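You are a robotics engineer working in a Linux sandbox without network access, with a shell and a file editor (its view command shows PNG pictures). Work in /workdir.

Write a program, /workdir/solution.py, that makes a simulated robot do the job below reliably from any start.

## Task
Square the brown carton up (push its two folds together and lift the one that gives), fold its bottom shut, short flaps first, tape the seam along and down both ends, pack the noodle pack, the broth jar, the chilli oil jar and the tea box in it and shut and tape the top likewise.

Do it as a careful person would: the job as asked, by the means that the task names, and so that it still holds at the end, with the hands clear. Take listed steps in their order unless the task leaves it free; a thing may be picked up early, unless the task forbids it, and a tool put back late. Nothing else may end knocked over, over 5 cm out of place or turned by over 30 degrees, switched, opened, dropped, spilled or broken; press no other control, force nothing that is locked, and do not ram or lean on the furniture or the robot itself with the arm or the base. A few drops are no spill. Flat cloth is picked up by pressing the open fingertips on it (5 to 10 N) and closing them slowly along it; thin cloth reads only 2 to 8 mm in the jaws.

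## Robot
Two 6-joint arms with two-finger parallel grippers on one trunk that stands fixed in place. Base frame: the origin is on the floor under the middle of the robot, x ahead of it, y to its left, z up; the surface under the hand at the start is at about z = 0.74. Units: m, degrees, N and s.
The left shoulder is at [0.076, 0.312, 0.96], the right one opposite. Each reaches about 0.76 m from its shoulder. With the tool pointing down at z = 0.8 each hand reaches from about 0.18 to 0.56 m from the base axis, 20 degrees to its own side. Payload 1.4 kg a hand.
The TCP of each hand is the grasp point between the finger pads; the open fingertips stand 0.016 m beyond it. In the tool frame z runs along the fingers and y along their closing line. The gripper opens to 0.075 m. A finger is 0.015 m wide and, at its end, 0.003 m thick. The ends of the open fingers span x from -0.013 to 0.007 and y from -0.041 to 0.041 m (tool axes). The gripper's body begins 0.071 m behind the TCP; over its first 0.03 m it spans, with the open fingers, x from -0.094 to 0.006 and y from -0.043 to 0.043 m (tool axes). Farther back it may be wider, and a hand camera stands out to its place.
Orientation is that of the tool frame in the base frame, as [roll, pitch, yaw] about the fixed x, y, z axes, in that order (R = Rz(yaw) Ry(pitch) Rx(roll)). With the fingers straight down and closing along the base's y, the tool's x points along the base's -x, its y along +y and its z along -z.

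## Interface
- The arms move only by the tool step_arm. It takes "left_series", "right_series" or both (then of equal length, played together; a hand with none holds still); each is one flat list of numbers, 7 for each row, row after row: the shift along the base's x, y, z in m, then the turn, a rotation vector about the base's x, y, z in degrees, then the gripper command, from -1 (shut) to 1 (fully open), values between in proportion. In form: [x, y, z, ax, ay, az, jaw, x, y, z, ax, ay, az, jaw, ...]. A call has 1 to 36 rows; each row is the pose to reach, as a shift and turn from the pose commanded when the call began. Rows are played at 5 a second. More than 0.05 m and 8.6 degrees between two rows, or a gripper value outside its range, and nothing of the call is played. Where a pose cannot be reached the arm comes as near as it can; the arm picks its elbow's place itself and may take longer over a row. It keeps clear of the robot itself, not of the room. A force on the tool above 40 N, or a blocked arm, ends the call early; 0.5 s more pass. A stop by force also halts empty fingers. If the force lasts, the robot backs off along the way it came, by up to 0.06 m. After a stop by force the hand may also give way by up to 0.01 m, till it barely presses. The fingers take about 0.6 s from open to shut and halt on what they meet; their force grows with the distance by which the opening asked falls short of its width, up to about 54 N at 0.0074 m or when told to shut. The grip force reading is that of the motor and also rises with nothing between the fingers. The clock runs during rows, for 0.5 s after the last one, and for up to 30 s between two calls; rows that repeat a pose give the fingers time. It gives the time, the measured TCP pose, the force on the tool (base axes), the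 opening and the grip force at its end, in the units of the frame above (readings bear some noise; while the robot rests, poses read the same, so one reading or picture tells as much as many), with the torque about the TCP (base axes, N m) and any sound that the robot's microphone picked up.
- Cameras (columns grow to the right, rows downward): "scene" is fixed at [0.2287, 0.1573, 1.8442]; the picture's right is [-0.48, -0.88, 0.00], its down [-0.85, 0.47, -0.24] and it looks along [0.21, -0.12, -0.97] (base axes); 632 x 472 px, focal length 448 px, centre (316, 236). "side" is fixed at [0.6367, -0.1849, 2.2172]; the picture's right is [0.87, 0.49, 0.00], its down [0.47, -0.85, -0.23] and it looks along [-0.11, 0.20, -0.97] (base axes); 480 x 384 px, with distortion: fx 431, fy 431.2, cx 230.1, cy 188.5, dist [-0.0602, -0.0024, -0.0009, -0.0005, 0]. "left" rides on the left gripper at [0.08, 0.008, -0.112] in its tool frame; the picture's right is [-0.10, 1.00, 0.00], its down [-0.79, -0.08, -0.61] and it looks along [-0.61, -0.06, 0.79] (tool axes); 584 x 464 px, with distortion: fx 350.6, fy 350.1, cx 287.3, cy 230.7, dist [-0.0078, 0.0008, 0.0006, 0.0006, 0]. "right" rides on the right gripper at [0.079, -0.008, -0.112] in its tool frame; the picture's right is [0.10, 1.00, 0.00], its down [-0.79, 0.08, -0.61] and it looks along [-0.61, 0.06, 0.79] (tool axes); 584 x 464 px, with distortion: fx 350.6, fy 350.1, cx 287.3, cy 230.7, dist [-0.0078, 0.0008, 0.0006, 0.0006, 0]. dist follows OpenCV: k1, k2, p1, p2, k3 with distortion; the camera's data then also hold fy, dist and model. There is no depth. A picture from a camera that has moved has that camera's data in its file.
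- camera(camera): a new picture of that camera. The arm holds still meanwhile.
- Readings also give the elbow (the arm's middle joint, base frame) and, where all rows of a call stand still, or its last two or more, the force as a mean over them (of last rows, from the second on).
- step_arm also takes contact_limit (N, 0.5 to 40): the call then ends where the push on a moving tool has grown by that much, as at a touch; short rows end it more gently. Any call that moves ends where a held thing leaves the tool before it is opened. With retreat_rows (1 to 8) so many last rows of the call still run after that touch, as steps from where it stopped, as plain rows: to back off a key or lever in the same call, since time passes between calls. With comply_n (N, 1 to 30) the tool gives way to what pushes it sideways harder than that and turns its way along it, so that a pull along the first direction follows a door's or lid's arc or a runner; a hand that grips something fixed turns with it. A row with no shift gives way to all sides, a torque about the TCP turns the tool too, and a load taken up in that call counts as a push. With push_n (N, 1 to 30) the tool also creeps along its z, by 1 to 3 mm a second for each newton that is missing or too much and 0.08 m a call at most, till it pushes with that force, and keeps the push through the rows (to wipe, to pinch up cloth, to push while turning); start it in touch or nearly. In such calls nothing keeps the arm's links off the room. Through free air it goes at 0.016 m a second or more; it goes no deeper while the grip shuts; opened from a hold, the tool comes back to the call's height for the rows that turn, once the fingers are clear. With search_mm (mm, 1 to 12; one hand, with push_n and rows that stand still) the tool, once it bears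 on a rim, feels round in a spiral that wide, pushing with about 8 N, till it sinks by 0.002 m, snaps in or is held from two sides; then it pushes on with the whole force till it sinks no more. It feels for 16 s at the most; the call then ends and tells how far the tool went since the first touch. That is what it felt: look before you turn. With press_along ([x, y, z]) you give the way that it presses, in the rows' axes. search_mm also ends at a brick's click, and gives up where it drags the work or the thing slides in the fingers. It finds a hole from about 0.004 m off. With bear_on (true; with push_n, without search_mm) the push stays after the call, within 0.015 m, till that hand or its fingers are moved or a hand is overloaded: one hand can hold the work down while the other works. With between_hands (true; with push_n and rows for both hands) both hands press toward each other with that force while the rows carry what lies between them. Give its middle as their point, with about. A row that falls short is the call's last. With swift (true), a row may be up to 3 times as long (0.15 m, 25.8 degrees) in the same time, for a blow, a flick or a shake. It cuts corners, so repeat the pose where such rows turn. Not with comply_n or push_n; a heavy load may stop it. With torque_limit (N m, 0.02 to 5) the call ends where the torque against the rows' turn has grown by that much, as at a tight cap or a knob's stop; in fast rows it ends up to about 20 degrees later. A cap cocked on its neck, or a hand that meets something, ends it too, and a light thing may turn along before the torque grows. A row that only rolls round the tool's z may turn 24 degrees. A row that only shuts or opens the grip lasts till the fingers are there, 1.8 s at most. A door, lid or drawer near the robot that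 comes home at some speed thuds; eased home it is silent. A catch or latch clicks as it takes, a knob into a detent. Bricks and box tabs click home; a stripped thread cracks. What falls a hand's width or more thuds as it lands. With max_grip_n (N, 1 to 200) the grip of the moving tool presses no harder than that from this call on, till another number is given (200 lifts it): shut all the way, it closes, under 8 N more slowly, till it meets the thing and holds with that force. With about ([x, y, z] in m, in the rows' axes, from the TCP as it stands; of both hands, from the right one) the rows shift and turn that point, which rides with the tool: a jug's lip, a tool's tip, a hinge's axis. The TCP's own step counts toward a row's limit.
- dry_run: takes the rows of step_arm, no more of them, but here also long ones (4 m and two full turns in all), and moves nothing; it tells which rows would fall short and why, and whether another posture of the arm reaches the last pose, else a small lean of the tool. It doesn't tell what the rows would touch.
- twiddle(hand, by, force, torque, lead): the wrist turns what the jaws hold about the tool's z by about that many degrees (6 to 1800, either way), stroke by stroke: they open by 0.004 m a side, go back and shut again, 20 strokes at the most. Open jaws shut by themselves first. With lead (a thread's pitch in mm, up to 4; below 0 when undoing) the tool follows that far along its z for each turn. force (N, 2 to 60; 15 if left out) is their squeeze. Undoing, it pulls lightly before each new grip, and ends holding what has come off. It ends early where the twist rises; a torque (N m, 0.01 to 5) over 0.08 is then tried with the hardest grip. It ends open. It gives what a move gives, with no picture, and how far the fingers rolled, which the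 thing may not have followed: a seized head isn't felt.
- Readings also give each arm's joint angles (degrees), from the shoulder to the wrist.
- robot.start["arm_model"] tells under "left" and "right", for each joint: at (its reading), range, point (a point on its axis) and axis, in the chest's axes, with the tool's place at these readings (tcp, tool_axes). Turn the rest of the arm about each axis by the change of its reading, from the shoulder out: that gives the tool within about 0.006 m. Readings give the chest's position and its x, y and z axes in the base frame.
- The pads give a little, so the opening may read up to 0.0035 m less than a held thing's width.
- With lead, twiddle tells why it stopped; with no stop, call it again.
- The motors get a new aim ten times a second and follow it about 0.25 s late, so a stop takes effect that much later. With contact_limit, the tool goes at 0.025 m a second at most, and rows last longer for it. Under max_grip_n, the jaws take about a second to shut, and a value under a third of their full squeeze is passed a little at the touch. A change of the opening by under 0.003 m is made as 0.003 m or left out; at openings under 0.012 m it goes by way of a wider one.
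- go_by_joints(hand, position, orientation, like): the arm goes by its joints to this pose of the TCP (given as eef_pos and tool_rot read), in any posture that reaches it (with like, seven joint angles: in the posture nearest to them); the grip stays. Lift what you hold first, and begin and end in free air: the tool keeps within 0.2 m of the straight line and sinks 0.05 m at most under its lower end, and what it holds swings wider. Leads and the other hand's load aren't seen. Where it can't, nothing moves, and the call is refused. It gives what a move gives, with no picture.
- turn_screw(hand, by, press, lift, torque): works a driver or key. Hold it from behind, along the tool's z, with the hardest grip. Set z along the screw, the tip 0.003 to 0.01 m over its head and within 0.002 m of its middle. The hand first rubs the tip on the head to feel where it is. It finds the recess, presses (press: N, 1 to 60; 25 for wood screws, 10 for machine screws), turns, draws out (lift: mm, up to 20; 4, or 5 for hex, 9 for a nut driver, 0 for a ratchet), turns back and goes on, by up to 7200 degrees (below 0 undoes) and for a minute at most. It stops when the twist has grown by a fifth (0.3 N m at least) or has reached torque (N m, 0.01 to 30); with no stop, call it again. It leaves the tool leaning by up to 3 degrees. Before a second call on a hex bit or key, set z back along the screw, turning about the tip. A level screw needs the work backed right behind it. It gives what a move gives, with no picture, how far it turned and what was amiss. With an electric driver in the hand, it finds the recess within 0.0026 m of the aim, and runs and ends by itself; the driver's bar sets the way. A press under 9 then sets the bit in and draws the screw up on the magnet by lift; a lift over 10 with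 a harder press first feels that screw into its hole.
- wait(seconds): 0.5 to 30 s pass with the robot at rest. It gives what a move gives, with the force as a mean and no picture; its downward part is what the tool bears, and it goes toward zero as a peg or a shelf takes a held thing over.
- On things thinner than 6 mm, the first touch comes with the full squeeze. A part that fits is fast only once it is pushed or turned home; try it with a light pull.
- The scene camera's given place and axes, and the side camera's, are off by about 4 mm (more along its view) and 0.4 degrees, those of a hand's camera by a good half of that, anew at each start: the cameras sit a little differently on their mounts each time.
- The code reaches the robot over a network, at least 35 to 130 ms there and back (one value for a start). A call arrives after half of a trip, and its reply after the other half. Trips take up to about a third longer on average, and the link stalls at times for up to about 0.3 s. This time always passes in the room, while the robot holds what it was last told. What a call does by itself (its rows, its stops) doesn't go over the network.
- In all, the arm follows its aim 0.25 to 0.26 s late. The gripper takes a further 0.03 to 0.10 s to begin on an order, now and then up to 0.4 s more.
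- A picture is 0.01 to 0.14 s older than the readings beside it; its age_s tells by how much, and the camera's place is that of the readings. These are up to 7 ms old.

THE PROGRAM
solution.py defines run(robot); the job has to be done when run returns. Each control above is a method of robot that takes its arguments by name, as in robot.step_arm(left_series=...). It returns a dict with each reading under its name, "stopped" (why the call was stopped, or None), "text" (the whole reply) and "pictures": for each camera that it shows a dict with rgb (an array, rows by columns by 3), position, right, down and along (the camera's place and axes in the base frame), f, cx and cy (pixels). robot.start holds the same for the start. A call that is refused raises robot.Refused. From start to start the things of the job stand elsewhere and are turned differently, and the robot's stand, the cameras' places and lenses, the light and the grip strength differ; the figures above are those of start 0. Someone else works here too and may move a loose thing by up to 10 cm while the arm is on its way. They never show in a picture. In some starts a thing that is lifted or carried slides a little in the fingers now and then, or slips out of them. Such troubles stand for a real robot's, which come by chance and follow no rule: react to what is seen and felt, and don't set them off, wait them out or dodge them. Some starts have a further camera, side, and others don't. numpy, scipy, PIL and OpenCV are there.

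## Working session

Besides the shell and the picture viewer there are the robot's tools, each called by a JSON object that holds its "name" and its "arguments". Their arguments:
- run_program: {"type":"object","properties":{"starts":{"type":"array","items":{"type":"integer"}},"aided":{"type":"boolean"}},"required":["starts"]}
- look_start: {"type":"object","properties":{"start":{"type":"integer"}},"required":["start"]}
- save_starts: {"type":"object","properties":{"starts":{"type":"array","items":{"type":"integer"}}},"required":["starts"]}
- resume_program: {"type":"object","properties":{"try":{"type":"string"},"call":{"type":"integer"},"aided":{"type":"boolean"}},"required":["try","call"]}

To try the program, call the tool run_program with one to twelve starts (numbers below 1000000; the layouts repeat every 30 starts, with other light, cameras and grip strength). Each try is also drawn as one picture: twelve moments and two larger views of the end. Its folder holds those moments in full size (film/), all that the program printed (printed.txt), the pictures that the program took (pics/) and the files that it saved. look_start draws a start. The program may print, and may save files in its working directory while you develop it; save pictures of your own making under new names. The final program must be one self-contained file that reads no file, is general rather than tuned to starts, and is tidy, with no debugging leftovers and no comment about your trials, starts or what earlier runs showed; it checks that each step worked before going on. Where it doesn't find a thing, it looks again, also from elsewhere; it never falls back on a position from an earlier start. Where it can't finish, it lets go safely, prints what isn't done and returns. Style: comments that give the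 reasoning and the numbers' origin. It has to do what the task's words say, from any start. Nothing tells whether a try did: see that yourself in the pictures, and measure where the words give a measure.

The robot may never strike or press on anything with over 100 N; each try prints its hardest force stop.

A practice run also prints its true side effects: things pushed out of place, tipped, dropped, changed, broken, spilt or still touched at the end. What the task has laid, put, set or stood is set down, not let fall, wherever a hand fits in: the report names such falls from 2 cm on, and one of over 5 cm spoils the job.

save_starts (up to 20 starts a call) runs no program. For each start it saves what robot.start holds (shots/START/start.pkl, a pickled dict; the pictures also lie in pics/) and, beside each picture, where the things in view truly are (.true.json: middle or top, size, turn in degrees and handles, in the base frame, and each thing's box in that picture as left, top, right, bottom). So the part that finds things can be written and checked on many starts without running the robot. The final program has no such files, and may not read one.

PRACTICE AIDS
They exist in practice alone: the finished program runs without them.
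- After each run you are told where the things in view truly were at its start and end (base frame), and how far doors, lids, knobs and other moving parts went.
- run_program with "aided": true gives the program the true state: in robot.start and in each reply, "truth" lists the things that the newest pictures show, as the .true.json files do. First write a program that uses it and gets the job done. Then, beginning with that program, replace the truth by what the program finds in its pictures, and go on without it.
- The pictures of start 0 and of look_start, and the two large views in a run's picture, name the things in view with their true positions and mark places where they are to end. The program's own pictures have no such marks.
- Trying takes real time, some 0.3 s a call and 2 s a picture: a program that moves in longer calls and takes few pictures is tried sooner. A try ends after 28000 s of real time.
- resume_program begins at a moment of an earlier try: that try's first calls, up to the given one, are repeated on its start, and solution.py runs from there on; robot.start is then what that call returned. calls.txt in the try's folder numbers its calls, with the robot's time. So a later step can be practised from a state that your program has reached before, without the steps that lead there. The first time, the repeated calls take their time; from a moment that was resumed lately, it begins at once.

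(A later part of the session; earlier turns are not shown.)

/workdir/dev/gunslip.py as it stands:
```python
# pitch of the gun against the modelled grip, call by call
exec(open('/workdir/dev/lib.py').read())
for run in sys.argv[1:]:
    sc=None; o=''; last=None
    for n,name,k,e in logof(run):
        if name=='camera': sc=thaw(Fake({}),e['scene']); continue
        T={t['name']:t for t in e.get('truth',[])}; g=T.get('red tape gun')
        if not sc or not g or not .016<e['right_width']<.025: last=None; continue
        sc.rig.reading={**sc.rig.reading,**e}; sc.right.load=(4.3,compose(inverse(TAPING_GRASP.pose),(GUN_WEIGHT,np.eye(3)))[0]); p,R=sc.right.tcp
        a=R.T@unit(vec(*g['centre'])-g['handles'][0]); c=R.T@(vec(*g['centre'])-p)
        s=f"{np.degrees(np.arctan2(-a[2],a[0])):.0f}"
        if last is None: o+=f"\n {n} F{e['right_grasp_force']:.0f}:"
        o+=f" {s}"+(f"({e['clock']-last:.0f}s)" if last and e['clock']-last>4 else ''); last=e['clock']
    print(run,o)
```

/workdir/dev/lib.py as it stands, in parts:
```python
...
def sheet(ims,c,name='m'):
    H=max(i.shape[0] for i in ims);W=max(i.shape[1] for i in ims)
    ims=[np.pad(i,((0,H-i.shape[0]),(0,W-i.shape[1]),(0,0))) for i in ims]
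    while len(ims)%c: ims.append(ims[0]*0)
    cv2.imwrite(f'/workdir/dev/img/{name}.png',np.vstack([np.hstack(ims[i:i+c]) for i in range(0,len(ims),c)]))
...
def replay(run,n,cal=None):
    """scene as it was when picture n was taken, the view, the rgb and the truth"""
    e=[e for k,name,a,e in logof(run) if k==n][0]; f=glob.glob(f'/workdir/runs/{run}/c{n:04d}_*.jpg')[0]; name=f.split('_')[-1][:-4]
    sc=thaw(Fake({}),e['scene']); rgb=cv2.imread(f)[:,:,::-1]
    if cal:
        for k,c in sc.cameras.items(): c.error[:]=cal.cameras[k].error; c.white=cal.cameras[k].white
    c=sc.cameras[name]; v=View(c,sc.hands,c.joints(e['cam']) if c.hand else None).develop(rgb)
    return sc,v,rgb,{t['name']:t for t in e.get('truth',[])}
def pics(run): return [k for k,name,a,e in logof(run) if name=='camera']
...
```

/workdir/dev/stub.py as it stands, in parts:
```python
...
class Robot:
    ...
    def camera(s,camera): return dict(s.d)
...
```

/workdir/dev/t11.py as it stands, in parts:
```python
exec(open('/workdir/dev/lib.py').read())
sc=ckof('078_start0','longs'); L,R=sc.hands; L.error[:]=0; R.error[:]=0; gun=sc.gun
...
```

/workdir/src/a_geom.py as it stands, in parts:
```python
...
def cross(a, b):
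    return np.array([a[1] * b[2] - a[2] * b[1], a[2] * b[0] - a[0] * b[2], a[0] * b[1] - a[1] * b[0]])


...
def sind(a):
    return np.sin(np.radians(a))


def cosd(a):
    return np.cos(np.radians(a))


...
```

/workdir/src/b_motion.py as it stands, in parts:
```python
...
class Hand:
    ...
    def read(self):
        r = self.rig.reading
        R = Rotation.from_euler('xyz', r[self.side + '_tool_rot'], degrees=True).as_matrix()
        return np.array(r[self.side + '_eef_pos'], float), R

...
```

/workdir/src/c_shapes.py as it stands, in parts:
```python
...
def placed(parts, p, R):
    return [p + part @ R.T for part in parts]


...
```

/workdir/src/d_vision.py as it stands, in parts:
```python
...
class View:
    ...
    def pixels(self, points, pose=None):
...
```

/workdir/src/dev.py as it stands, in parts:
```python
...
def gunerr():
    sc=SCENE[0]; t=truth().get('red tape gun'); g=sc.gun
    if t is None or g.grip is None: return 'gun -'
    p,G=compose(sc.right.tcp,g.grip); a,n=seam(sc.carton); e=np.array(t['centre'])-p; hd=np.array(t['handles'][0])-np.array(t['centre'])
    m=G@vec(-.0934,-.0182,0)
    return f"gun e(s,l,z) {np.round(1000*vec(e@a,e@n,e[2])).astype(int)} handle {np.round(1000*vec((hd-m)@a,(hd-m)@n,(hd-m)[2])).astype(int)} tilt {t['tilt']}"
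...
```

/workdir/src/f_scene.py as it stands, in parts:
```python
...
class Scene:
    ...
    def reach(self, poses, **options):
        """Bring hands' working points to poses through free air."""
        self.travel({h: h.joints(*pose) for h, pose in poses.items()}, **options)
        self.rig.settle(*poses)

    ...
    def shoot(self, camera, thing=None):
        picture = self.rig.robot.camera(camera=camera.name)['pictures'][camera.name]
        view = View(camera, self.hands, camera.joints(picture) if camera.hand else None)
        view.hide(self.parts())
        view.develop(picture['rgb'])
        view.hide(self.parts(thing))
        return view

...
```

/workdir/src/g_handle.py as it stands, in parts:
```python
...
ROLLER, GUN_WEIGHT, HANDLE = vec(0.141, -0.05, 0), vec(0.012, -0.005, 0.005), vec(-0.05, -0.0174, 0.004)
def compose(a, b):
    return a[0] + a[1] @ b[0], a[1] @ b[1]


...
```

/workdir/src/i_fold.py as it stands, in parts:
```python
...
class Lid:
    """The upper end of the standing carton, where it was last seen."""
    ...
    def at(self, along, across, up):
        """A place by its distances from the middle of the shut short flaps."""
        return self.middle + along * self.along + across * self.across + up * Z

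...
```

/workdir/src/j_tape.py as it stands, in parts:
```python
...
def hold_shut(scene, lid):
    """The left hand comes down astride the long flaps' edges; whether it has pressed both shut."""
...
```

```bash
cd /workdir && sed -n '/^class View/,$p' src/d_vision.py | sed -n 1,235p; sed -n '/^class Thing/,/^class Carton/p' src/c_shapes.py
```

```text
class View:
    """What a camera sees from where it is, or would see: without a picture it has no colours."""

    def __init__(self, camera, arms, q=None):
        self.camera, self.colour, self.names = camera, None, None
        self.q = camera.hand.measured if camera.hand and q is None else q
        self.eye, self.axes = camera.pose(self.q)
        self.robot = np.zeros(camera.size[::-1], np.uint8)
        for hand in arms:
            own = hand is camera.hand
            q = self.q if own else hand.measured
            p, R = hand.pose(q)
            parts = gripper(hand.width)[:6 if own else None]
            if hand.held:
                parts += placed(hand.held.shape, *hand.held.grip)
            # An arm not yet calibrated is up to 2 cm from where it is thought to be.
            margin = 0.002 if own else 0.006 if hand.error.any() else 0.02
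            self.paint(self.robot, placed(parts, p, R), margin)
            for centre, radius in zip(*limbs(hand.side, q + hand.error[:6])):
                depth = (centre - self.eye) @ self.axes[:, 2]
                if depth > max(0.06, 0.55 * norm(centre - self.eye)):
                    size = camera.focal[0] * (radius + margin) * norm(centre - self.eye) / depth ** 2
                    cv2.circle(self.robot, tuple(self.pixels(centre).astype(int).tolist()), int(size), 1, -1)
        self.hidden = self.robot

    def pixels(self, points, pose=None):
        eye, axes = pose or (self.eye, self.axes)
        d = (points - eye) @ axes
        depth = np.maximum(d[..., 2], 0.02)
        x, y = d[..., 0] / depth, d[..., 1] / depth
        k1, k2, p1, p2, k3 = self.camera.dist
        r = np.minimum(x * x + y * y, 2)
        gain = 1 + r * (k1 + r * (k2 + r * k3))
        bent = np.stack([x * gain + 2 * p1 * x * y + p2 * (r + 2 * x * x),
                         y * gain + p1 * (r + 2 * y * y) + 2 * p2 * x * y], -1)
        return np.clip(bent * self.camera.focal + self.camera.middle, -9999, 9999)

    def inside(self, pixels, border=0):
        return ((pixels >= border) & (pixels <= np.array(self.camera.size) - 1 - border)).all(-1)

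    def shows(self, point):
        at = self.pixels(point)
        ahead = (point - self.eye) @ self.axes[:, 2] > 0.1
        return bool(ahead and self.inside(at, 3) and not self.robot[int(at[1]), int(at[0])])

    def worth(self, thing, state=None):
        """Grows with the share of a thing's outline that is in view, and with its nearness."""
        return self.outline(thing, state)[2] * np.sqrt(self.scale(thing.pose(state)[0]))

    def scale(self, point):
        """Pixels for each m at a point."""
        return self.camera.focal[0] / max(0.05, (point - self.eye) @ self.axes[:, 2])

    def paint(self, mask, parts, margin):
        for part in parts:
            part = part[(part - self.eye) @ self.axes[:, 2] > 0.03]
            if len(part) > 2:
                hull = cv2.convexHull(self.pixels(part).astype(np.int32))
                cv2.fillConvexPoly(mask, hull, 1)
                cv2.polylines(mask, [hull], True, 1, max(1, int(2 * margin * self.scale(part.mean(0)))))

    def hide(self, parts):
        """Leave out, besides the robot, where other things are: they hide or mimic an outline."""
        self.hidden = self.robot.copy()
        self.paint(self.hidden, parts, 0.004)

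    def develop(self, rgb):
        """Turn the picture into colours against the table, and name each pixel's colour."""
        logs = np.log(cv2.GaussianBlur(rgb.astype(np.float32), (0, 0), 0.7) + 2)
        colour = np.dstack([logs[..., 0] - logs[..., 1], logs[..., 1] - logs[..., 2], logs.mean(2)])
        white = self.camera.white
        if white is None:
            at = self.pixels(block(np.linspace(0.26, 0.7, 60), np.linspace(-0.5, 0.5, 130), (TABLE,)))
            columns, rows = at[self.inside(at)].astype(int).T
            table = colour[rows, columns][self.hidden[rows, columns] == 0]
            if len(table) < 300:
                table = colour.reshape(-1, 3)
            else:
                # The table is the bluer part of what is there, for card is brown.
                table = table[table[:, 0] + table[:, 1] <= np.percentile(table[:, 0] + table[:, 1], 30) + 0.12]
                self.camera.white = np.median(table, 0)
            white = np.median(table, 0)
        self.colour = (colour - white).astype(np.float32)
        # Shade changes brightness far more than hue, so brightness counts a third.
        shades = np.float32([shade for _, shade in SHADES])
        weighted = shades * np.float32([1, 1, 0.09])
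        nearest = (self.colour @ weighted.T - (shades * weighted).sum(1) / 2).argmax(2)
        self.names = np.uint8([NAMES.index(name) for name, _ in SHADES])[nearest]
        return self

    def outline(self, thing, state=None):
        """Points of the thing's outline in view, as (corner, corner, share between, normal, part)."""
        parts = thing.parts(state)
        filled = np.zeros(2 * np.array(self.robot.shape), np.uint8)
        rows, first, step = [], 0, max(2.5, 0.005 * self.scale(parts[0].mean(0)))
        for k, part in enumerate(parts):
            at = self.pixels(part)
            hull = cv2.convexHull(at.astype(np.float32), returnPoints=False)[:, 0]
            cv2.fillConvexPoly(filled, np.round(at[hull] * 32 + 8).astype(np.int32), 1, shift=4)
            left = step / 2
            for i, j in zip(hull, np.roll(hull, -1)) if thing.colours[k] else ():
                d = at[j] - at[i]
                length = min(norm(d), 1000) + 1e-9
                rows += [(first + i, first + j, t / length, d[1] / length, -d[0] / length, k)
                         for t in np.arange(left, length, step)]
                left = (left - length) % step
            first += len(part)
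        rows = np.array(rows).reshape(-1, 6)
        at = self.pixels(self.points(rows, np.vstack(parts)))
        outer = np.ones(len(rows), bool)
        for distance in (1.2, 4):
            near = np.clip(np.round((at + distance * rows[:, 3:5]) * 2 + 0.5).astype(int), 0,
                           np.array(filled.shape[::-1]) - 1)
            outer &= filled[near[:, 1], near[:, 0]] == 0
        inside = self.inside(at, 5)
        total = (outer | ~inside).sum()
        rows, at = rows[outer & inside], at[outer & inside]
        free = self.hidden[at[:, 1].astype(int), at[:, 0].astype(int)] == 0
        return rows[free], at[free], free.sum() / max(total, 1)

    @staticmethod
    def points(rows, corners):
        share = rows[:, 2:3]
        return corners[rows[:, 0].astype(int)] * (1 - share) + corners[rows[:, 1].astype(int)] * share

    def match(self, thing, state, reach):
        """Outline points with the edges, where the thing's colour ends, within reach (m) of them."""
        rows, at, _ = self.outline(thing, state)
        if not len(rows):
            return rows, at, 0
        reach = int(np.clip(reach * self.scale(thing.pose(state)[0]), 3, 40))
        along = np.arange(-reach - 4, reach + 4.1, 0.5)
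        line = (at[:, None] + along[None, :, None] * rows[:, None, 3:5]).astype(np.float32)
        colour = cv2.remap(self.colour, line[..., 0], line[..., 1], cv2.INTER_LINEAR,
                           borderMode=cv2.BORDER_REPLICATE)
        hidden = np.cumsum(cv2.remap(self.hidden, line[..., 0], line[..., 1], cv2.INTER_NEAREST,
                                     borderValue=1), 1)
        hue = np.array([COLOUR[thing.colours[int(k)]][:2] for k in rows[:, 5]])[:, None]
        strength = (hue ** 2).sum(2)
        # Black has no hue, and where it mirrors the light it is not much darker than what is beside it.
        darkness = colour[..., 2].max(1, keepdims=True).clip(max=0.1) - colour[..., 2]
        own = (colour[..., :2] * hue).sum(2) / np.maximum(strength, 1e-6)
        if 'black' in thing.colours:
            own = np.maximum(own, 1.6 * darkness - 0.15)
        total = np.cumsum(np.clip(own, 0, 1), 1)
        k = np.arange(8, len(along) - 8)
        inner, outer = (total[:, k - 2] - total[:, k - 8]) / 6, (total[:, k + 8] - total[:, k + 2]) / 6
        sharpness = (2 * total[:, k] - total[:, k - 4] - total[:, k + 4]) / 4
        edge = (inner - outer > 0.25) & (outer < 0.36 * inner) & (hidden[:, k + 8] == hidden[:, k - 8])
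        best = np.where(edge, sharpness - 0.3 * abs(along[k]) / reach, -9).argmax(1)
        n = np.arange(len(rows))
        # The mean over the step tells where it is, to a fraction of a pixel.
        mean = (total[n, k[best] + 4] - total[n, k[best] - 4]) / 8
        share = np.clip((mean - outer[n, best]) / np.maximum((inner - outer)[n, best], 0.1), 0, 1)
        found = at + (along[k[best]] + 0.25 + 4 * (share - 0.5))[:, None] * rows[:, 3:5]
        clear = hidden[:, len(along) // 2 + 8] == hidden[:, len(along) // 2 - 8]
        return rows[edge[n, best]], found[edge[n, best]], (clear | edge[n, best]).sum()

    def laid(self, grid, height):
        """The pixels' colour names on a level plane, and where that plane can be seen."""
        points = np.dstack([grid, np.full(grid.shape[:2], height)])
        at = self.pixels(points).astype(np.float32)
        names, hidden = (cv2.remap(m, at[..., 0], at[..., 1], cv2.INTER_NEAREST, borderValue=1)
                         for m in (self.names, self.hidden))
        return names, np.float32((hidden == 0) & ((points - self.eye) @ self.axes[:, 2] > 0.05))

    def misses(self, match, corners, pose=None):
        """Pixels from matched outline points to their edges."""
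        rows, found, _ = match
        return ((self.pixels(self.points(rows, corners), pose) - found) * rows[:, 3:5]).sum(1)


CELL = 0.004
WORKSPACE = ((0.2, 0.86), (-0.64, 0.64))        # what the arms can reach of the table
BARE = [NAMES.index('table'), NAMES.index('glare')]


def cells(x, y):
    return np.stack(np.meshgrid(np.arange(*x, CELL), np.arange(*y, CELL), indexing='ij'), -1)


def blobs(thing, views, count):
    """The places on the table that show a patch of the thing's colours of about its size."""
    grid = cells(*WORKSPACE)
    wanted = [NAMES.index(c) for c in thing.colours if c and c != 'black']
    own, seen = 0, 0
    for view in views:
        names, free = view.laid(grid, TABLE + thing.height / 2)
        own, seen = own + np.isin(names, wanted) * free, seen + free
    share, size = np.float32(own / np.maximum(seen, 1)), thing.size[0] / 4 / CELL
    patch = cv2.GaussianBlur(share, (0, 0), size) - cv2.GaussianBlur(share, (0, 0), 2.5 * size)
    for _ in range(count):
        k = np.unravel_index(patch.argmax(), patch.shape)
        if patch[k] < 0.02:
            return
        yield grid[k]
        patch[np.linalg.norm(grid - grid[k], axis=2) < thing.size[0] / 2 + 0.02] = 0


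def stencils(view, thing, state, height):
    """The thing as a view sees it, cast on a level plane: a mask for each colour, and a rim."""
    parts = thing.parts(state)
    cast = [(p - view.eye) * (height - view.eye[2]) / np.minimum(p[:, 2:] - view.eye[2], -0.02) for p in parts]
    cast = [(view.eye[:2] + c[:, :2] - state[:2] / 1000) / CELL for c in cast]
    half = min(int(max(abs(c).max() for c in cast)) + 6, 110)
    painted = np.zeros((2 * half + 1,) * 2, np.uint8)
    for k in np.argsort([p[:, 2].max() for p in parts]):
        hull = cv2.convexHull(np.round((cast[k][:, ::-1] + half) * 16).astype(np.int32))
        colour = thing.colours[k]
        cv2.fillConvexPoly(painted, hull, NAMES.index(colour) if colour else 99, shift=4)
    whole = np.uint8(painted > 0)
    rim = cv2.dilate(whole, np.ones((11, 11))) - cv2.dilate(whole, np.ones((5, 5)))
    return {int(n): np.float32(painted == n) for n in np.unique(painted) if 0 < n < 99}, np.float32(rim)


def search(thing, views, state, within, yaws):
    """How well (up to 1) the thing's colours match at best near a state, and the state there.

    Each view is laid on the level plane through the thing's middle, where a shift of the thing is
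    a shift of its image. Its colours count for it inside its outline, and around it all but the
    bare table counts against it.
    """
    centre, _ = thing.pose(state)
    span = within + thing.size[0] + 0.03
    grid = cells(*[(c - span, c + span) for c in centre[:2]])
    near = np.linalg.norm(grid - centre[:2], axis=2) <= within
    maps = [view.laid(grid, centre[2]) for view in views]

    def summed(image, mask):
        return cv2.filter2D(np.float32(image), -1, mask, borderType=cv2.BORDER_CONSTANT)
    best = (-1.0, state)
    for yaw in yaws:
        trial = np.r_[state[:2], yaw, state[3:]]
        score, seen = 0, 0
        for view, (names, free) in zip(views, maps):
class Thing:
    """A rigid thing of convex parts. Its state is its place on the table (mm) and its heading."""

    def __init__(self, name, shape, size, period, weight):
        self.name, self.size, self.period, self.weight = name, vec(*size), period, weight
        self.shape = [part for part, _ in shape]        # about the middle of the thing
        self.colours = [colour for _, colour in shape]
        self.rest = np.eye(3)                           # which side is up
        self.state = None
        self.spread = vec(40, 40, 20 * bool(period))    # what a fit may change of the state
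        self.dots = dots(self.shape, 0.025) if shape else None
        self.grip = None                                # its pose in the hand that holds it
        self.missed = np.zeros(3)                       # where a close look last failed to show it
        self.home = None                                # the pose from which it was first taken

    @property
    def height(self):
        return abs(self.rest[2]) @ self.size

    def pose(self, state=None):
        x, y, yaw = (self.state if state is None else state)[:3]
        return vec(x / 1000, y / 1000, TABLE + self.height / 2), Rz(yaw) @ self.rest

    def parts(self, state=None):
        return placed(self.shape, *self.pose(state))

    @property
    def centre(self):
        return self.pose()[0]

    @property
    def yaw(self):
        return self.state[2]

    def put(self, p, yaw):
        self.state = np.r_[1000 * p[:2], yaw, self.state[3:] if self.state is not None else []]


def packet(name, size, colour, period, weight):
    return Thing(name, [(CORNERS * size, colour)], size, period, weight)


def jar(name, diameter, height, glass, lid, weight):
    neck = height / 2 - 0.014
    shape = [(drum(0, 0, (0.003 - height / 2, neck - 0.003), diameter), glass),   # its foot is clear
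             (drum(0, 0, (neck, height / 2), diameter * 0.94), lid)]
    return Thing(name, shape, (diameter, diameter, height), 0, weight)


def tape_gun():
    """The gun as it lies on its side plate: x toward its nose, the roller on the -y side."""
    shape = [(drum(0.038, 0.009, (-0.024, 0.024), 0.107), 'orange'),
             (drum(0.038, 0.009, (0.024, 0.026), 0.075), 'red'),
             (block((-0.153, -0.033), (-0.0284, -0.0064), (-0.018, 0.018)), 'red'),
             (drum(0.141, -0.05, (-0.026, 0.026), 0.022), None),
             (block((0.07, 0.145), (-0.055, 0.0), (-0.029, 0.024)), None),
             (block((-0.055, 0.145), (-0.05, 0.03), (-0.029, -0.026)), None)]
    return Thing('tape gun', shape, (0.307, 0.125, 0.058), 360, 4.3)


LONG, SHORT, FLAP, CARD = 0.22, 0.14, 0.07, 0.004
HINGE = (0.0455, 0.0415)            # of a long and a short flap, from the middle of the walls
HALF = (0.072, 0.112)               # of a long and a short wall, from the middle of the carton
SHEAR, BOTTOM, TOP = 3, 4, 8        # where the carton's state has its walls' angle and its flaps
# The tube's axis points from its bottom to its top; lying, that is its frame's y.
POSTURE = {'lying': np.eye(3), 'bottom up': Rx(-90), 'upright': Rx(90)}


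class Carton(Thing):
```

```bash
cd /workdir && sed -n '/^class Fit/,/^def calibrate/p' src/d_vision.py; ls runs/078_start3/ | grep -v "^c0" ; ls runs/078_start3/pics | head -5; ls runs/078_start3/c0[12]*| tr '\n' ' ' | sed 's/runs.078_start3.//g' | cut -c1-1500 | tail -c 700; python3 dev/gunslip.py 078_start3 078_start1 078_start2| cut -c1-200
```

```text
class Fit:
    """A thing's state fitted to the edges in some views, and how far to trust it."""

    def __init__(self, thing, views, state, spread, reaches=(0.016, 0.008, 0.004, 0.003)):
        free = np.flatnonzero(spread)
        # What calibration leaves shifts a whole picture: 2 pixels on a hand, half of one if fixed.
        drift = np.repeat([2.0 if v.camera.hand else 0.5 for v in views], 2)
        x = np.zeros(len(free) + len(drift))

        def changed(x):
            new = state.copy()
            new[free] += x[:len(free)] * spread[free]
            return new

        def misses(x):
            corners = np.vstack(thing.parts(changed(x)))
            shifts = (x[len(free):] * drift).reshape(-1, 2)
            return np.concatenate([v.misses(m, corners) + m[0][:, 3:5] @ s
                                   for v, m, s in zip(views, matches, shifts)]) / noise
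        for reach in reaches:
            matches = [v.match(thing, changed(x), reach) for v in views]
            noise = np.concatenate([np.full(len(m[0]), max(0.7, reach * v.scale(thing.pose(state)[0]) / 5))
                                    for v, m in zip(views, matches)])
            x, covariance = robust_fit([(misses, np.arange(len(x)))], x)
        self.state, self.matches = changed(x), matches
        self.doubt = np.zeros(len(state))
        self.doubt[free] = np.sqrt(np.diag(covariance))[:len(free)] * spread[free]
        self.count = int((abs(misses(x)) < 2).sum())
        self.support = self.count / max(1, sum(m[2] for m in matches))

    @property
    def good(self):
        """Half of the outline in view lies on edges, and that fixes the place to a few mm."""
        return self.support > 0.5 and self.count >= 15 and self.doubt[:2].max() < 4 and self.doubt[2] < 6


def calibrate(carton, views):
calls.txt
ck_clear.pkl
ck_longs.pkl
ck_shorts.pkl
ck_square.pkl
ck_stood.pkl
ck_survey.pkl
film
film.png
log.pkl
notes.txt
pics
printed.txt
solution.py
000_left.json
000_left.png
000_right.json
000_right.png
000_scene.json
c0104_scene.jpg c0114_scene.jpg c0115_left.jpg c0133_scene.jpg c0134_left.jpg c0135_scene.jpg c0136_right.jpg c0142_scene.jpg c0143_left.jpg c0175_scene.jpg c0176_right.jpg c0177_scene.jpg c0178_right.jpg c0184_right.jpg c0196_scene.jpg c0201_right.jpg c0206_scene.jpg c0224_scene.jpg c0225_scene.jpg c0226_scene.jpg c0230_right.jpg c0231_scene.jpg c0234_right.jpg c0239_scene.jpg c0259_scene.jpg c0260_scene.jpg c0261_scene.jpg c0265_right.jpg c0270_scene.jpg c0297_scene.jpg c0298_scene.jpg c0299_scene.jpg 
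078_start3 
 189 F50: -166 -165 -165 -165 -166
 204 F50: -14 -20 -21(5s) -20 -20(4s) -20 -20 -21 -20 -20 -20 -20 -20 -20 -19(6s) -20 -19
 237 F50: -15 -15 -19(7s) -19 -20 -20 -20 -20 -20 -20 -20 -19 -19 -20 -20 -20 -19(6s) -19 -19
 268 F50: -14 -15 -15(7s) -15 -16 -16 -15 -15 -15 -15 -15 -15 -15 -16(6s) -15(5s) -17(5s) -17 -17 -17 -17 -17 -17 -16(7s) -16 -17 -16
 306 F50: -10 -10 -12(6s) -11 -11 -11
 321 F50: -14 -15 -15(8s) -15 -16 -15(4s) -15 -15 -15 -15 -16(6s) -15(5s) -16(5s) -17 -17 -16 -17 -17 -17 -17(8s) -17 -16
 353 F50: -15 -15 -15(7s) -16 -15 -15(4s) -15 -16 -15 -15 -15(6s) -15(6s) -18(5s) -18 -18 -18 -18 -19 -19 -19 -18(8s) -18 -17 -17
078_start1 
 56 F51: -170 -169 -169 -169 -169 -169
 256 F52: -170 -170 -170(5s) -170 -170 -170 -170
 275 F51: -15 -15 -14(6s) -14 -15 -15 -15 -14 -14 -14 -15 -15 -15(6s) -15(5s) -15(5s) -15 -15 -16 -15 -15 -16 -16(8s) -16 -16 -16
 317 F51: -15 -15 -15(6s) -15 -14(4s) -14 -15 -15 -15 -15 -15 -17 -15(6s) -15 -15 -15
 349 F51: -15 -15 -17(6s) -17 -17 -17 -17 -17 -17 -17 -17 -17 -17 -17(6s) -17 -17 -17
 382 F51: -15 -15 -14(6s) -14 -15 -15 -15 -15 -15 -15 -15 -15(6s) -14(6s) -16(5s) -16 -16 -16 -16 -16 -17 -19(6s) -19 -20 -19
 423 F51: -15 -15 -14(6s) -14 -14 -15(4s) -15 -15 -15 -15 -14 -15 -15 -16 -15(6s) -15
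 454 F51: -15 -15 -14(6s) -14 -14 -14 -14 -14 -14 -14 -15 -15(6s) -14(5s) -16(5s) -16 -16 -16 -17 -16 -16 -17(6s) -16 -16 -17
 494 F51: -15 -15 -17(6s) -17 -17 -17(4s) -17 -18 -17 -17 -17 -17(6s) -17 -17 -17 -17 -17(7s) -17 -17 -18
078_start2 
 234 F50: -145 -145 -145 -145 -145 -145
 257 F50: -15 -16 -16(7s) -15 -15(4s) -15 -15 -15 -15 -15 -16(6s) -16(5s) -14(5s) -15(4s) -15 -16 -16 -15 -15 -15 -15 -19(6s) -19 -19 -19 -18
```

```bash
cd /workdir && cat > exp/g1.py <<'E'
def main(sc, extra):
    left,right=sc.hands; lid=Lid(sc.carton); along=lid.along
    for c in sc.cameras.values(): sc.shoot(c)
    def gun_axes(lean):
        nose = -cosd(lean) * Z - sind(lean) * along
        return np.column_stack([nose, cross(nose, lid.across), -lid.across]) @ sc.gun.grip[1].T
    right.point = compose(sc.gun.grip, (ROLLER, np.eye(3)))[0]
    sc.reach({right: (lid.at(-.15,0,-.05), gun_axes(0))})
    for c in sc.cameras.values(): sc.shoot(c)
    hold_shut(sc,lid)
    for c in sc.cameras.values(): sc.shoot(c)
    print(gunerr())
E
./mk g1.py 078_start3 @206; grep -n "^ *20[4-8]\b" runs/078_start3/calls.txt | cut -c1-120
```

```text
204:204 428.4 s step_arm
205:205 429.7 s step_arm
206:206 429.8 s camera
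207:207 435.1 s step_arm
208:208 436.1 s step_arm
```

{"name": "resume_program", "arguments": {"try": "078_start3", "call": 206, "aided": true}}

```text
start 3: the program ran to its end; ended at 447 s after 15 calls; force stops 0; side effects: kit carton back bottom is still touched; kit carton front bottom is still touched; kit gun is still touched; picture: runs/079_start3/film.png
truly, at the start (base frame, m): brown carton middle [0.527, 0.05, 0.742], turned -95.0 degrees; noodle pack middle [0.467, 0.253, 0.761], turned -17.0 degrees; brown carton inside top [0.488, 0.054, 0.813], turned -95.0 degrees; broth jar middle [0.461, -0.228, 0.773], turned 58.0 degrees; chilli oil jar middle [0.689, -0.001, 0.769], turned 162.0 degrees; tea box middle [0.668, 0.295, 0.77], turned -159.0 degrees; brown carton back bottom flap middle [0.435, -0.083, 0.751], turned to 0.0 degrees (shut 90.0, open 0.0); brown carton back wall middle [0.516, -0.089, 0.751], turned to 178.0 degrees (shut 90.0, open 0.0); brown carton front bottom flap middle [0.446, 0.057, 0.742], turned to 0.0 degrees (shut 90.0, open 0.0); brown carton left bottom flap middle [0.453, 0.097, 0.748], turned to 0.0 degrees (shut 90.0, open 0.0); brown carton back top flap middle [0.597, -0.095, 0.751], turned to 0.0 degrees (shut 90.0, open 0.0); brown carton left wall middle [0.53, 0.09, 0.748], turned to 2.0 degrees (shut 90.0, open 0.0); brown carton front top flap middle [0.608, 0.044, 0.742], turned to 0.0 degrees (shut 90.0, open 0.0); brown carton left top flap middle [0.607, 0.084, 0.748], turned to 0.0 degrees (shut 90.0, open 0.0)
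truly, at the end (base frame, m): brown carton middle [0.441, -0.098, 0.856], turned -36.0 degrees; noodle pack middle [0.3, 0.433, 0.761], turned 100.0 degrees; brown carton inside top [0.484, -0.04, 0.896], turned -36.0 degrees; broth jar middle [0.3, -0.432, 0.773], turned 119.0 degrees; chilli oil jar middle [0.689, -0.001, 0.769], turned 162.0 degrees; tea box middle [0.668, 0.295, 0.77], turned -159.0 degrees; brown carton left bottom flap middle [0.422, 0.006, 0.893], turned to 99.1 degrees (shut 90.0, open 0.0); brown carton front bottom flap middle [0.462, -0.069, 0.902], turned to 90.8 degrees (shut 90.0, open 0.0); brown carton back bottom flap middle [0.504, -0.01, 0.902], turned to 90.8 degrees (shut 90.0, open 0.0); red tape gun middle [0.651, -0.149, 0.987], turned 55.0 degrees; brown carton left wall middle [0.393, 0.027, 0.856], turned to 90.8 degrees (shut 90.0, open 0.0); brown carton back wall middle [0.525, 0.019, 0.856], turned to 89.3 degrees (shut 90.0, open 0.0); brown carton right bottom flap middle [0.544, -0.086, 0.893], turned to 99.2 degrees (shut 90.0, open 0.0); brown carton left top flap middle [0.393, 0.026, 0.779], turned to 0.8 degrees (shut 90.0, open 0.0); brown carton right wall middle [0.573, -0.106, 0.856], turned to 90.8 degrees (shut 90.0, open 0.0); carton leaflet middle [0.832, 0.055, 0.873], turned -89.0 degrees
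truly, parts that move: brown carton back bottom flap turns from 90 (shut) to 0 (open) degrees: 0 at the start, -16.1 to 91 on the way, 90.8 at the end; brown carton back wall turns from 90 (shut) to 0 (open) degrees: 178 at the start, 45 to 178 on the way, 89.3 at the end; brown carton front bottom flap turns from 90 (shut) to 0 (open) degrees: 0 at the start, 0 to 90.8 on the way, 90.8 at the end; brown carton left bottom flap turns from 90 (shut) to 0 (open) degrees: 0 at the start, 0 to 163.3 on the way, 99.1 at the end; brown carton back top flap turns from 90 (shut) to 0 (open) degrees: 0 at the start, 0 to 6.9 on the way, 1.5 at the end; brown carton left wall turns from 90 (shut) to 0 (open) degrees: 2 at the start, 2 to 135 on the way, 90.8 at the end; brown carton front top flap turns from 90 (shut) to 0 (open) degrees: 0 at the start, -0.3 to 4.6 on the way, 1.9 at the end; brown carton left top flap turns from 90 (shut) to 0 (open) degrees: 0 at the start, 0 to 0.9 on the way, 0.8 at the end
gun e(s,l,z) [ 0 13  0] handle [-1 -9  0] tilt 96
```

```bash
cd /workdir && cat > dev/t13.py <<'E'
exec(open('/workdir/dev/lib.py').read())
ims=[]; run='079_start3'
for n in pics(run):
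    sc,v,rgb,T=replay(run,n); print(n,v.camera.name)
    if v.camera.name=='right' and n>210 or n>215 :
        im=(255*(rgb[:,:,::-1]/255.)**.7).astype(np.uint8).copy()
        for part in placed(sc.gun.shape,*compose(sc.right.tcp,sc.gun.grip)):
            cv2.polylines(im,[cv2.convexHull(v.pixels(part).astype(np.int32))],True,(0,255,0),1)
        ims.append(im)
sheet(ims,2)
E
python3 dev/t13.py
```

```text
207 scene
208 right
209 left
213 scene
214 right
215 left
219 scene
220 right
221 left
```

View /workdir/dev/img/m.png

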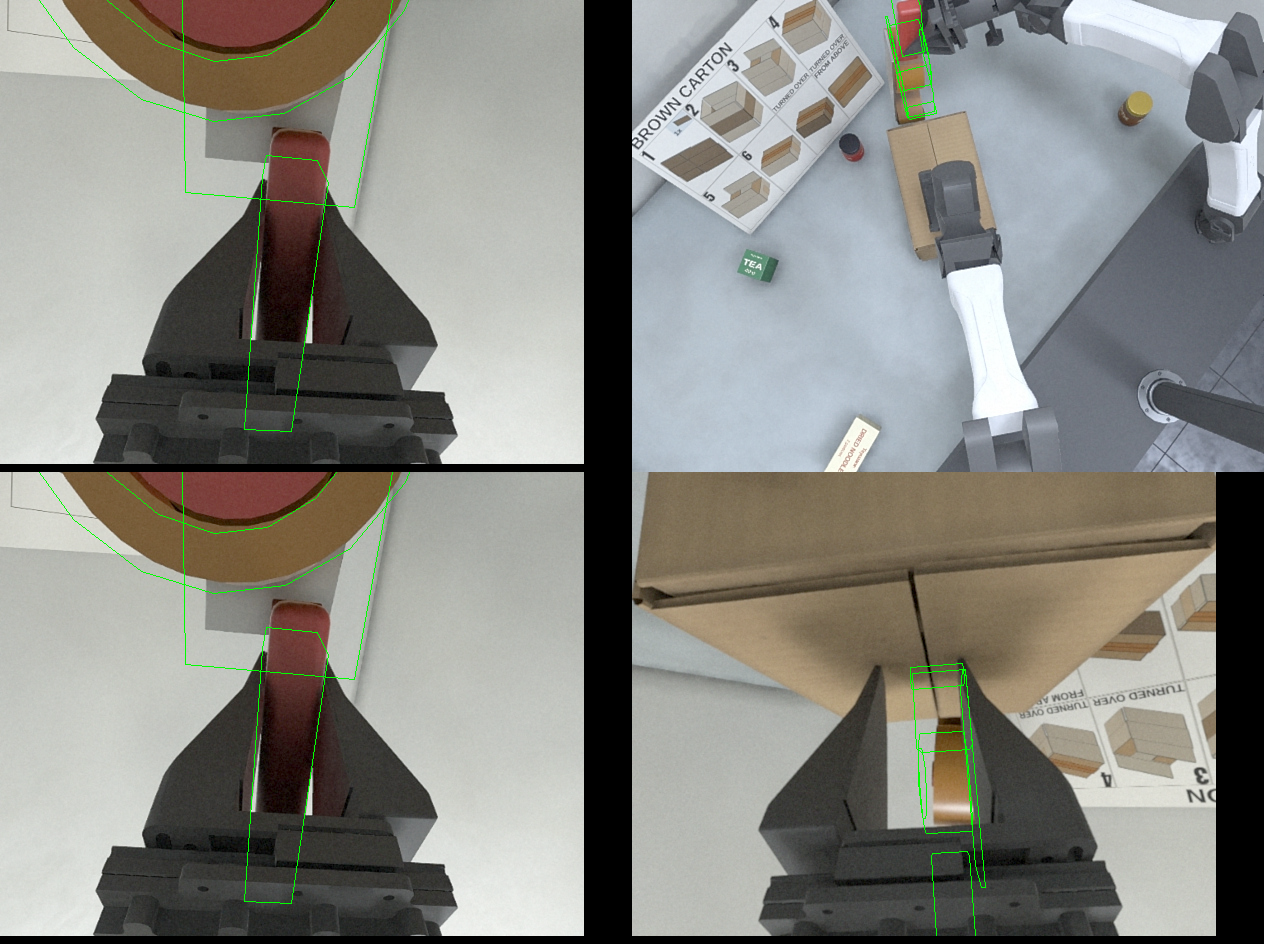

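```bash
cd /workdir && for s in 0 1 2 3; do sed -n '/== stood/,/== longs/p' runs/078_start$s/notes.txt | grep "^([0-9]*) bottom up" | cut -d, -f1-3 | sed 's/bottom up//' | tr '\n' ' '; echo; done; grep -n "^def drum" -A6 src/c_shapes.py; cat src/i_fold.py | sed -n 32,230p
```

```text
(133)  [354, 2, -94 (149)  [354, 2, -94 (152)  [353, 1, -97 (154)  [354, 1, -97 (163)  [480, -37, -39 (193)  [480, -37, -39 (196)  [480, -36, -39 
(184)  [352, 1, -93 (200)  [352, 1, -93 (203)  [353, 2, -94 (205)  [353, 2, -94 (212)  [482, -38, -38 (240)  [482, -38, -38 (243)  [481, -36, -39 
(158)  [352, -2, -94 (174)  [352, -2, -94 (177)  [351, 1, -95 (179)  [351, 1, -95 (186)  [481, -38, -39 (217)  [481, -38, -39 (220)  [487, -40, -30 
(115)  [350, 0, -94 (131)  [350, 0, -94 (134)  [352, -3, -96 (136)  [350, 2, -96 (143)  [481, -36, -38 (173)  [481, -36, -38 (176)  [482, -40, -37 
17:def drum(x, y, z, diameter):
18-    """The corners of an upright 16-sided prism between a pair of heights."""
19-    r = diameter / 2 * 1.013        # gives the polygon the circle's area
20-    return np.array([[x + r * cosd(a), y + r * sind(a), h] for a in np.arange(16) * 22.5 for h in z])
21-
22-
23-def placed(parts, p, R):


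class Flap:
    """The way of a fingertip that folds a flap.

    It is given by a place on the hinge, the level way out from the carton, and a function of the
    flap's angle that gives the tool's axes. Toward the end, the tip may slide along the hinge.
    """

    def __init__(self, hinge, out, axes, slide=0):
        self.hinge, self.out, self.axes, self.slide = hinge, out, axes, slide

    def turned(self, angle):
        return turn(angle * cross(self.out, Z))

    def pose(self, angle, gap=0.005, radius=0.056):
        """The tip runs on the outer face, 14 mm from the flap's edge."""
        return (self.hinge + self.slide * np.interp(angle, (25, 80), (0, 1))
                + self.turned(angle) @ (radius * Z + gap * self.out), self.axes(angle))

    def place(self, p):
        """How far in from the hinge and above it a point is."""
        return (self.hinge - p) @ self.out, p[2] - self.hinge[2]

    def way_out(self, angle):
        """The tip follows the flap as it springs back, and leaves."""
        back = np.linspace(angle - 12, 0.4 * angle, 4)
        return [To(*self.pose(a), push=0 * Z, speed=0.05) for a in back] + [
            To(self.pose(back[-1])[0] + 0.03 * Z + 0.07 * self.out)]


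def crease(scene, flaps, until, push, now=0):
    """Hands that are at their flaps fold them up to an angle; gives the angle reached.

    Push has the force with which each hand starts. A hand that has no flap holds against the other.
    """
    rig = scene.rig
    rig.go({h: [To(*flap.pose(now, 0.012), speed=0.06)] for h, flap in flaps.items()}, rest=0)
    for _ in range(int((until - now) / 14) + 7):
        before, goal = now, min(now + 14, until)
        if not rig.go({h: [To(*flaps[h].pose(goal) if h in flaps else (), push=push[h], speed=0.04)] for h in push}):
            break
        slid = sum(level(h.at - h.aim) for h in push if h not in flaps)
        inward, up = np.mean([flap.place(h.at - slid) for h, flap in flaps.items()], 0)
        radius = np.hypot(inward, up)
        now = np.degrees(np.arctan2(inward, up) + np.arctan(0.005 / radius))
        TRACE.append(f'{now:.0f}:'+'/'.join(f'{norm(h.force):.0f}' for h in push)); note(*[np.round(x,1) for h in push for x in (h.force,1000*(h.at-h.aim))],cstate().split('shear')[-1])
        # Each step starts from the force that the last one took, so the soft arms do not lag.
        for h in push:
            force = flaps[h].turned(min(10, now - before)) @ h.force if h in flaps else h.force
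            push[h] = force * min(1.15 if now - before < 5 else 1, (13 if h in flaps else 25) / norm(force))
        if now > until - 6 or radius < 0.035:
            break
    if now > 80:
        # A little more force takes them to their ends, however the carton has slid.
        rig.go({h: [To(*flap.pose(until), push=h.force - 3 * flap.turned(until) @ flap.out, time=0.8)] for h, flap in flaps.items()})
    note(*TRACE); TRACE.clear()
    return now


def fold_shorts(scene):
    """Both hands fold the short flaps together, so that their pushes balance.

    A flap stays at 0.6 of the angle at which it was held for 10 s. At the bottom they go to their
    creases' end, to stay shut; at the top the goods are in the way.
    """
    carton = scene.carton
    until = 152 if carton.posture == 'bottom up' else 100
    for _ in range(3):
        for tolerance in (3, 8, 10):
            askew = carton.state[SHEAR] - 90
            if abs(askew) < tolerance and norm(level(carton.centre - FOLD_AT)) < 0.03 and abs(heading(seam(carton)[0]) - 90) < 12:
                break
            cage(scene, FOLD_AT, 90, 1 if askew > 0 else -1)
            carton.state[SHEAR] = 90
            watch(scene, shear=10)
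        lid = Lid(carton)
        # The open tube falls flat again at the least push. So the hands start nearly level, where
        # their tips have friction, and push along the diagonal that squares it.
        aside = 0.025 * (carton.posture == 'bottom up' and carton.state[SHEAR] < 92)
        flaps = {h: Flap(lid.at(h.sign * HALF[1], -h.sign * aside, 0), h.sign * lid.along,
                         lambda a, h=h: leaning(h.sign * lid.along, np.interp(a, (0, 55, 100, 150), (70, 42, 36, 19))))
                 for h in scene.hands}
        scene.left.point = scene.right.point = TIP
        scene.reach({h: flap.pose(0, 0.035) for h, flap in flaps.items()}, jaw=opening(0.04))
        angle = crease(scene, flaps, until, {h: 3 * unit(lid.middle - flap.hinge) - 0.5 * Z for h, flap in flaps.items()})
        scene.rig.wait(10)
        note(cstate())
        scene.rig.go({h: flap.way_out(angle) for h, flap in flaps.items()})
        carton.state[SHEAR] = 90    # the flaps between the walls keep them square from now on
        lid.expect(0.6 * angle, lid.along, -lid.along)
        if min(lid.look(scene).angles(lid.along)) > 40 and angle > until - 12:
            return
    raise Stuck('the short flaps do not stay folded')


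def long_flaps(scene, lid, aside=0):
    """The hands' ways on the long flaps: the left one's on the far flap, the right one's in line with it."""
    return {scene.left: Flap(lid.at(0.02, HALF[0], 0.004), lid.across,
                             lambda a: tool(-Z - (0.6 - a / 150) * lid.across - 0.8 * lid.along, lid.along)),
            scene.right: Flap(lid.at(0.02, -HALF[0], 0.004), -lid.across,
                              lambda a: leaning(Rz(a / 8) @ -lid.across, 58 - a / 4, Rz(-a / 5) @ -lid.across), -aside * lid.along)}


def push_longs(scene, lid):
    """Crease the near flap and fold the far one, each against the other hand.

    A crease gives at about 8 N and takes no more as it goes on, so of two flaps that are pushed
    alike only one would fold. The hand that holds against it pushes at half the lever.
    """
    rig, (left, right) = scene.rig, scene.hands
    flaps = long_flaps(scene, lid)
    far, near = flaps[left], flaps[right]
    left.point = right.point = TIP
    scene.reach({left: far.pose(0, 0.035, 0.032), right: near.pose(0, 0.035)}, jaw=-1)
    left.go(To(*far.pose(5, 0.005, 0.032), speed=0.05), rest=0)
    if crease(scene, {right: near}, 62, {left: -5 * far.out - Z, right: -5 * near.out - Z}) < 45:
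        return False
    rig.go({left: [To(*far.pose(0, 0.012), push=0 * Z, time=1.5)], right: [To(*near.pose(35, 0.005, 0.03), push=-2 * Z, time=1.5)]})
    return crease(scene, {left: far}, 90, {left: -5 * far.out - Z, right: -4 * near.out - 4 * Z}) > 75


def push_near(scene, lid, now, clamp):
    """The left hand clamps the carton by its far flap, and the right one folds the near flap."""
    left, right = scene.hands
    near = long_flaps(scene, lid, 0.055)[right]
    scene.rig.go({left: [To(lid.at(0.045, 0.022, 0.006), leaning(lid.along, 38), push=-clamp * Z, time=1.2)],
                  right: [To(*near.pose(now, 0.015), push=0 * Z, time=1.2)]}, rest=0)
    return crease(scene, {right: near}, 90, {right: near.turned(now) @ (3 * lid.across)}, now) > 75


def lock_shorts(scene, lid):
    """Fold the far flap over short flaps that stand half open, which would jam it.

    Leaning by 49 degrees, the right hand's underside is a level bar from its heel to its tip, long
    enough to hold both short flaps down. From 45 degrees on, the long flap holds them itself.
    """
    rig, (left, right) = scene.rig, scene.hands
    heel, toe = vec(-0.094, 0, -0.055), TIP - 0.013 * X
    far = Flap(lid.at(0.005, HALF[0], 0.004), lid.across,
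               lambda a: tool(-Z - (0.8 - a / 200) * lid.across - lid.along, lid.along), 0.05 * lid.along)

    def bar(s, z, lean, aside=-0.024):
        return lid.at(s, aside, z), leaning(-lid.along, lean, Z)
    left.point, right.point = TIP, heel
    scene.reach({right: bar(-0.07, 0.095, 68), left: far.pose(0, 0.035)}, jaw=-1)
    # The heel goes first, so that the toe clears the other flap's edge.
    right.go(To(*bar(-0.07, 0.035, 70), speed=0.06), To(*bar(-0.066, 0, 72), push=-3 * Z, speed=0.04),
             To(*bar(-0.043, 0, 72), push=-3 * Z + 0.5 * lid.along, speed=0.03))
    nshow('heel',right); note(cstate())
    right.point = (heel + toe) / 2
    right.go(To(*bar(0.008, -0.002, 47), push=-6 * Z, spin=15), To(*bar(0.004, -0.008, 45), push=-18 * Z, time=1.2))
    nshow('bar',right); note(cstate());
    angle = crease(scene, {left: far}, 52, {left: -5 * lid.across - Z, right: 4 * lid.across - 18 * Z})
    nshow(f'far {angle:.0f}'); note(cstate())
    if angle < 38:
        return False
    # The right hand makes room, and goes on to clamp the carton by the short flap at its own end.
    held = left.force
    right.point = TIP
    rig.go({left: [To(left.at, push=0.6 * held)],
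            right: [To(right.at, push=-2 * Z, time=0.8), To(*bar(0.03, 0.025, 42, -0.03), push=0 * Z, speed=0.06),
                    To(*bar(-0.07, 0.025, 35, -0.035), speed=0.1), To(*bar(-0.07, 0, 35, -0.035), push=-15 * Z, time=1.2)]})
    nshow('hop'); note(cstate())
    angle = crease(scene, {left: far}, 90, {left: held, right: 2 * lid.across - 15 * Z}, angle)
    nshow(f'far {angle:.0f}'); note(cstate())
    if angle < 75:
        return False
    near = long_flaps(scene, lid)[right]
    rig.go({left: [To(lid.at(0.045, 0.022, 0.006), leaning(lid.along, 38), push=-12 * Z, time=1.2)],
            right: [To(right.at, push=0 * Z, time=0.6), To(*bar(-0.09, 0.1, 35, -0.035))]})
    lid.expect(90, lid.along, -lid.along, lid.across)
    scene.reach({right: near.pose(0, 0.035)})
    return True


def fold_longs(scene):
    """Fold the long flaps. Let go after 8 s, they stay about half shut."""
    carton, (left, right) = scene.carton, scene.hands
    for _ in range(3):
        if carton.posture == 'bottom up':
            bring(scene, TAPE_AT, TAPE_YAW)
            lid = Lid(carton)
            done = push_longs(scene, lid) and push_near(scene, lid, 30, 12)
        else:
            bring(scene, FOLD_AT, 115)
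            lid = Lid(carton)
            done = lock_shorts(scene, lid) and push_near(scene, lid, 0, 20)
        scene.rig.wait(8)
        note(cstate())
        scene.rig.go({h: [To(h.at + 0.04 * Z + 0.015 * h.sign * lid.across, push=0 * Z, time=1.5),
                          To(h.at + 0.07 * Z + 0.05 * h.sign * lid.across)] for h in scene.hands})
        lid.expect(50 if done else 20, lid.across, -lid.across)
        if min(lid.look(scene).angles(lid.across)) > 30 and done:
            return
    raise Stuck('the long flaps do not stay folded')


TRACE=[]
```

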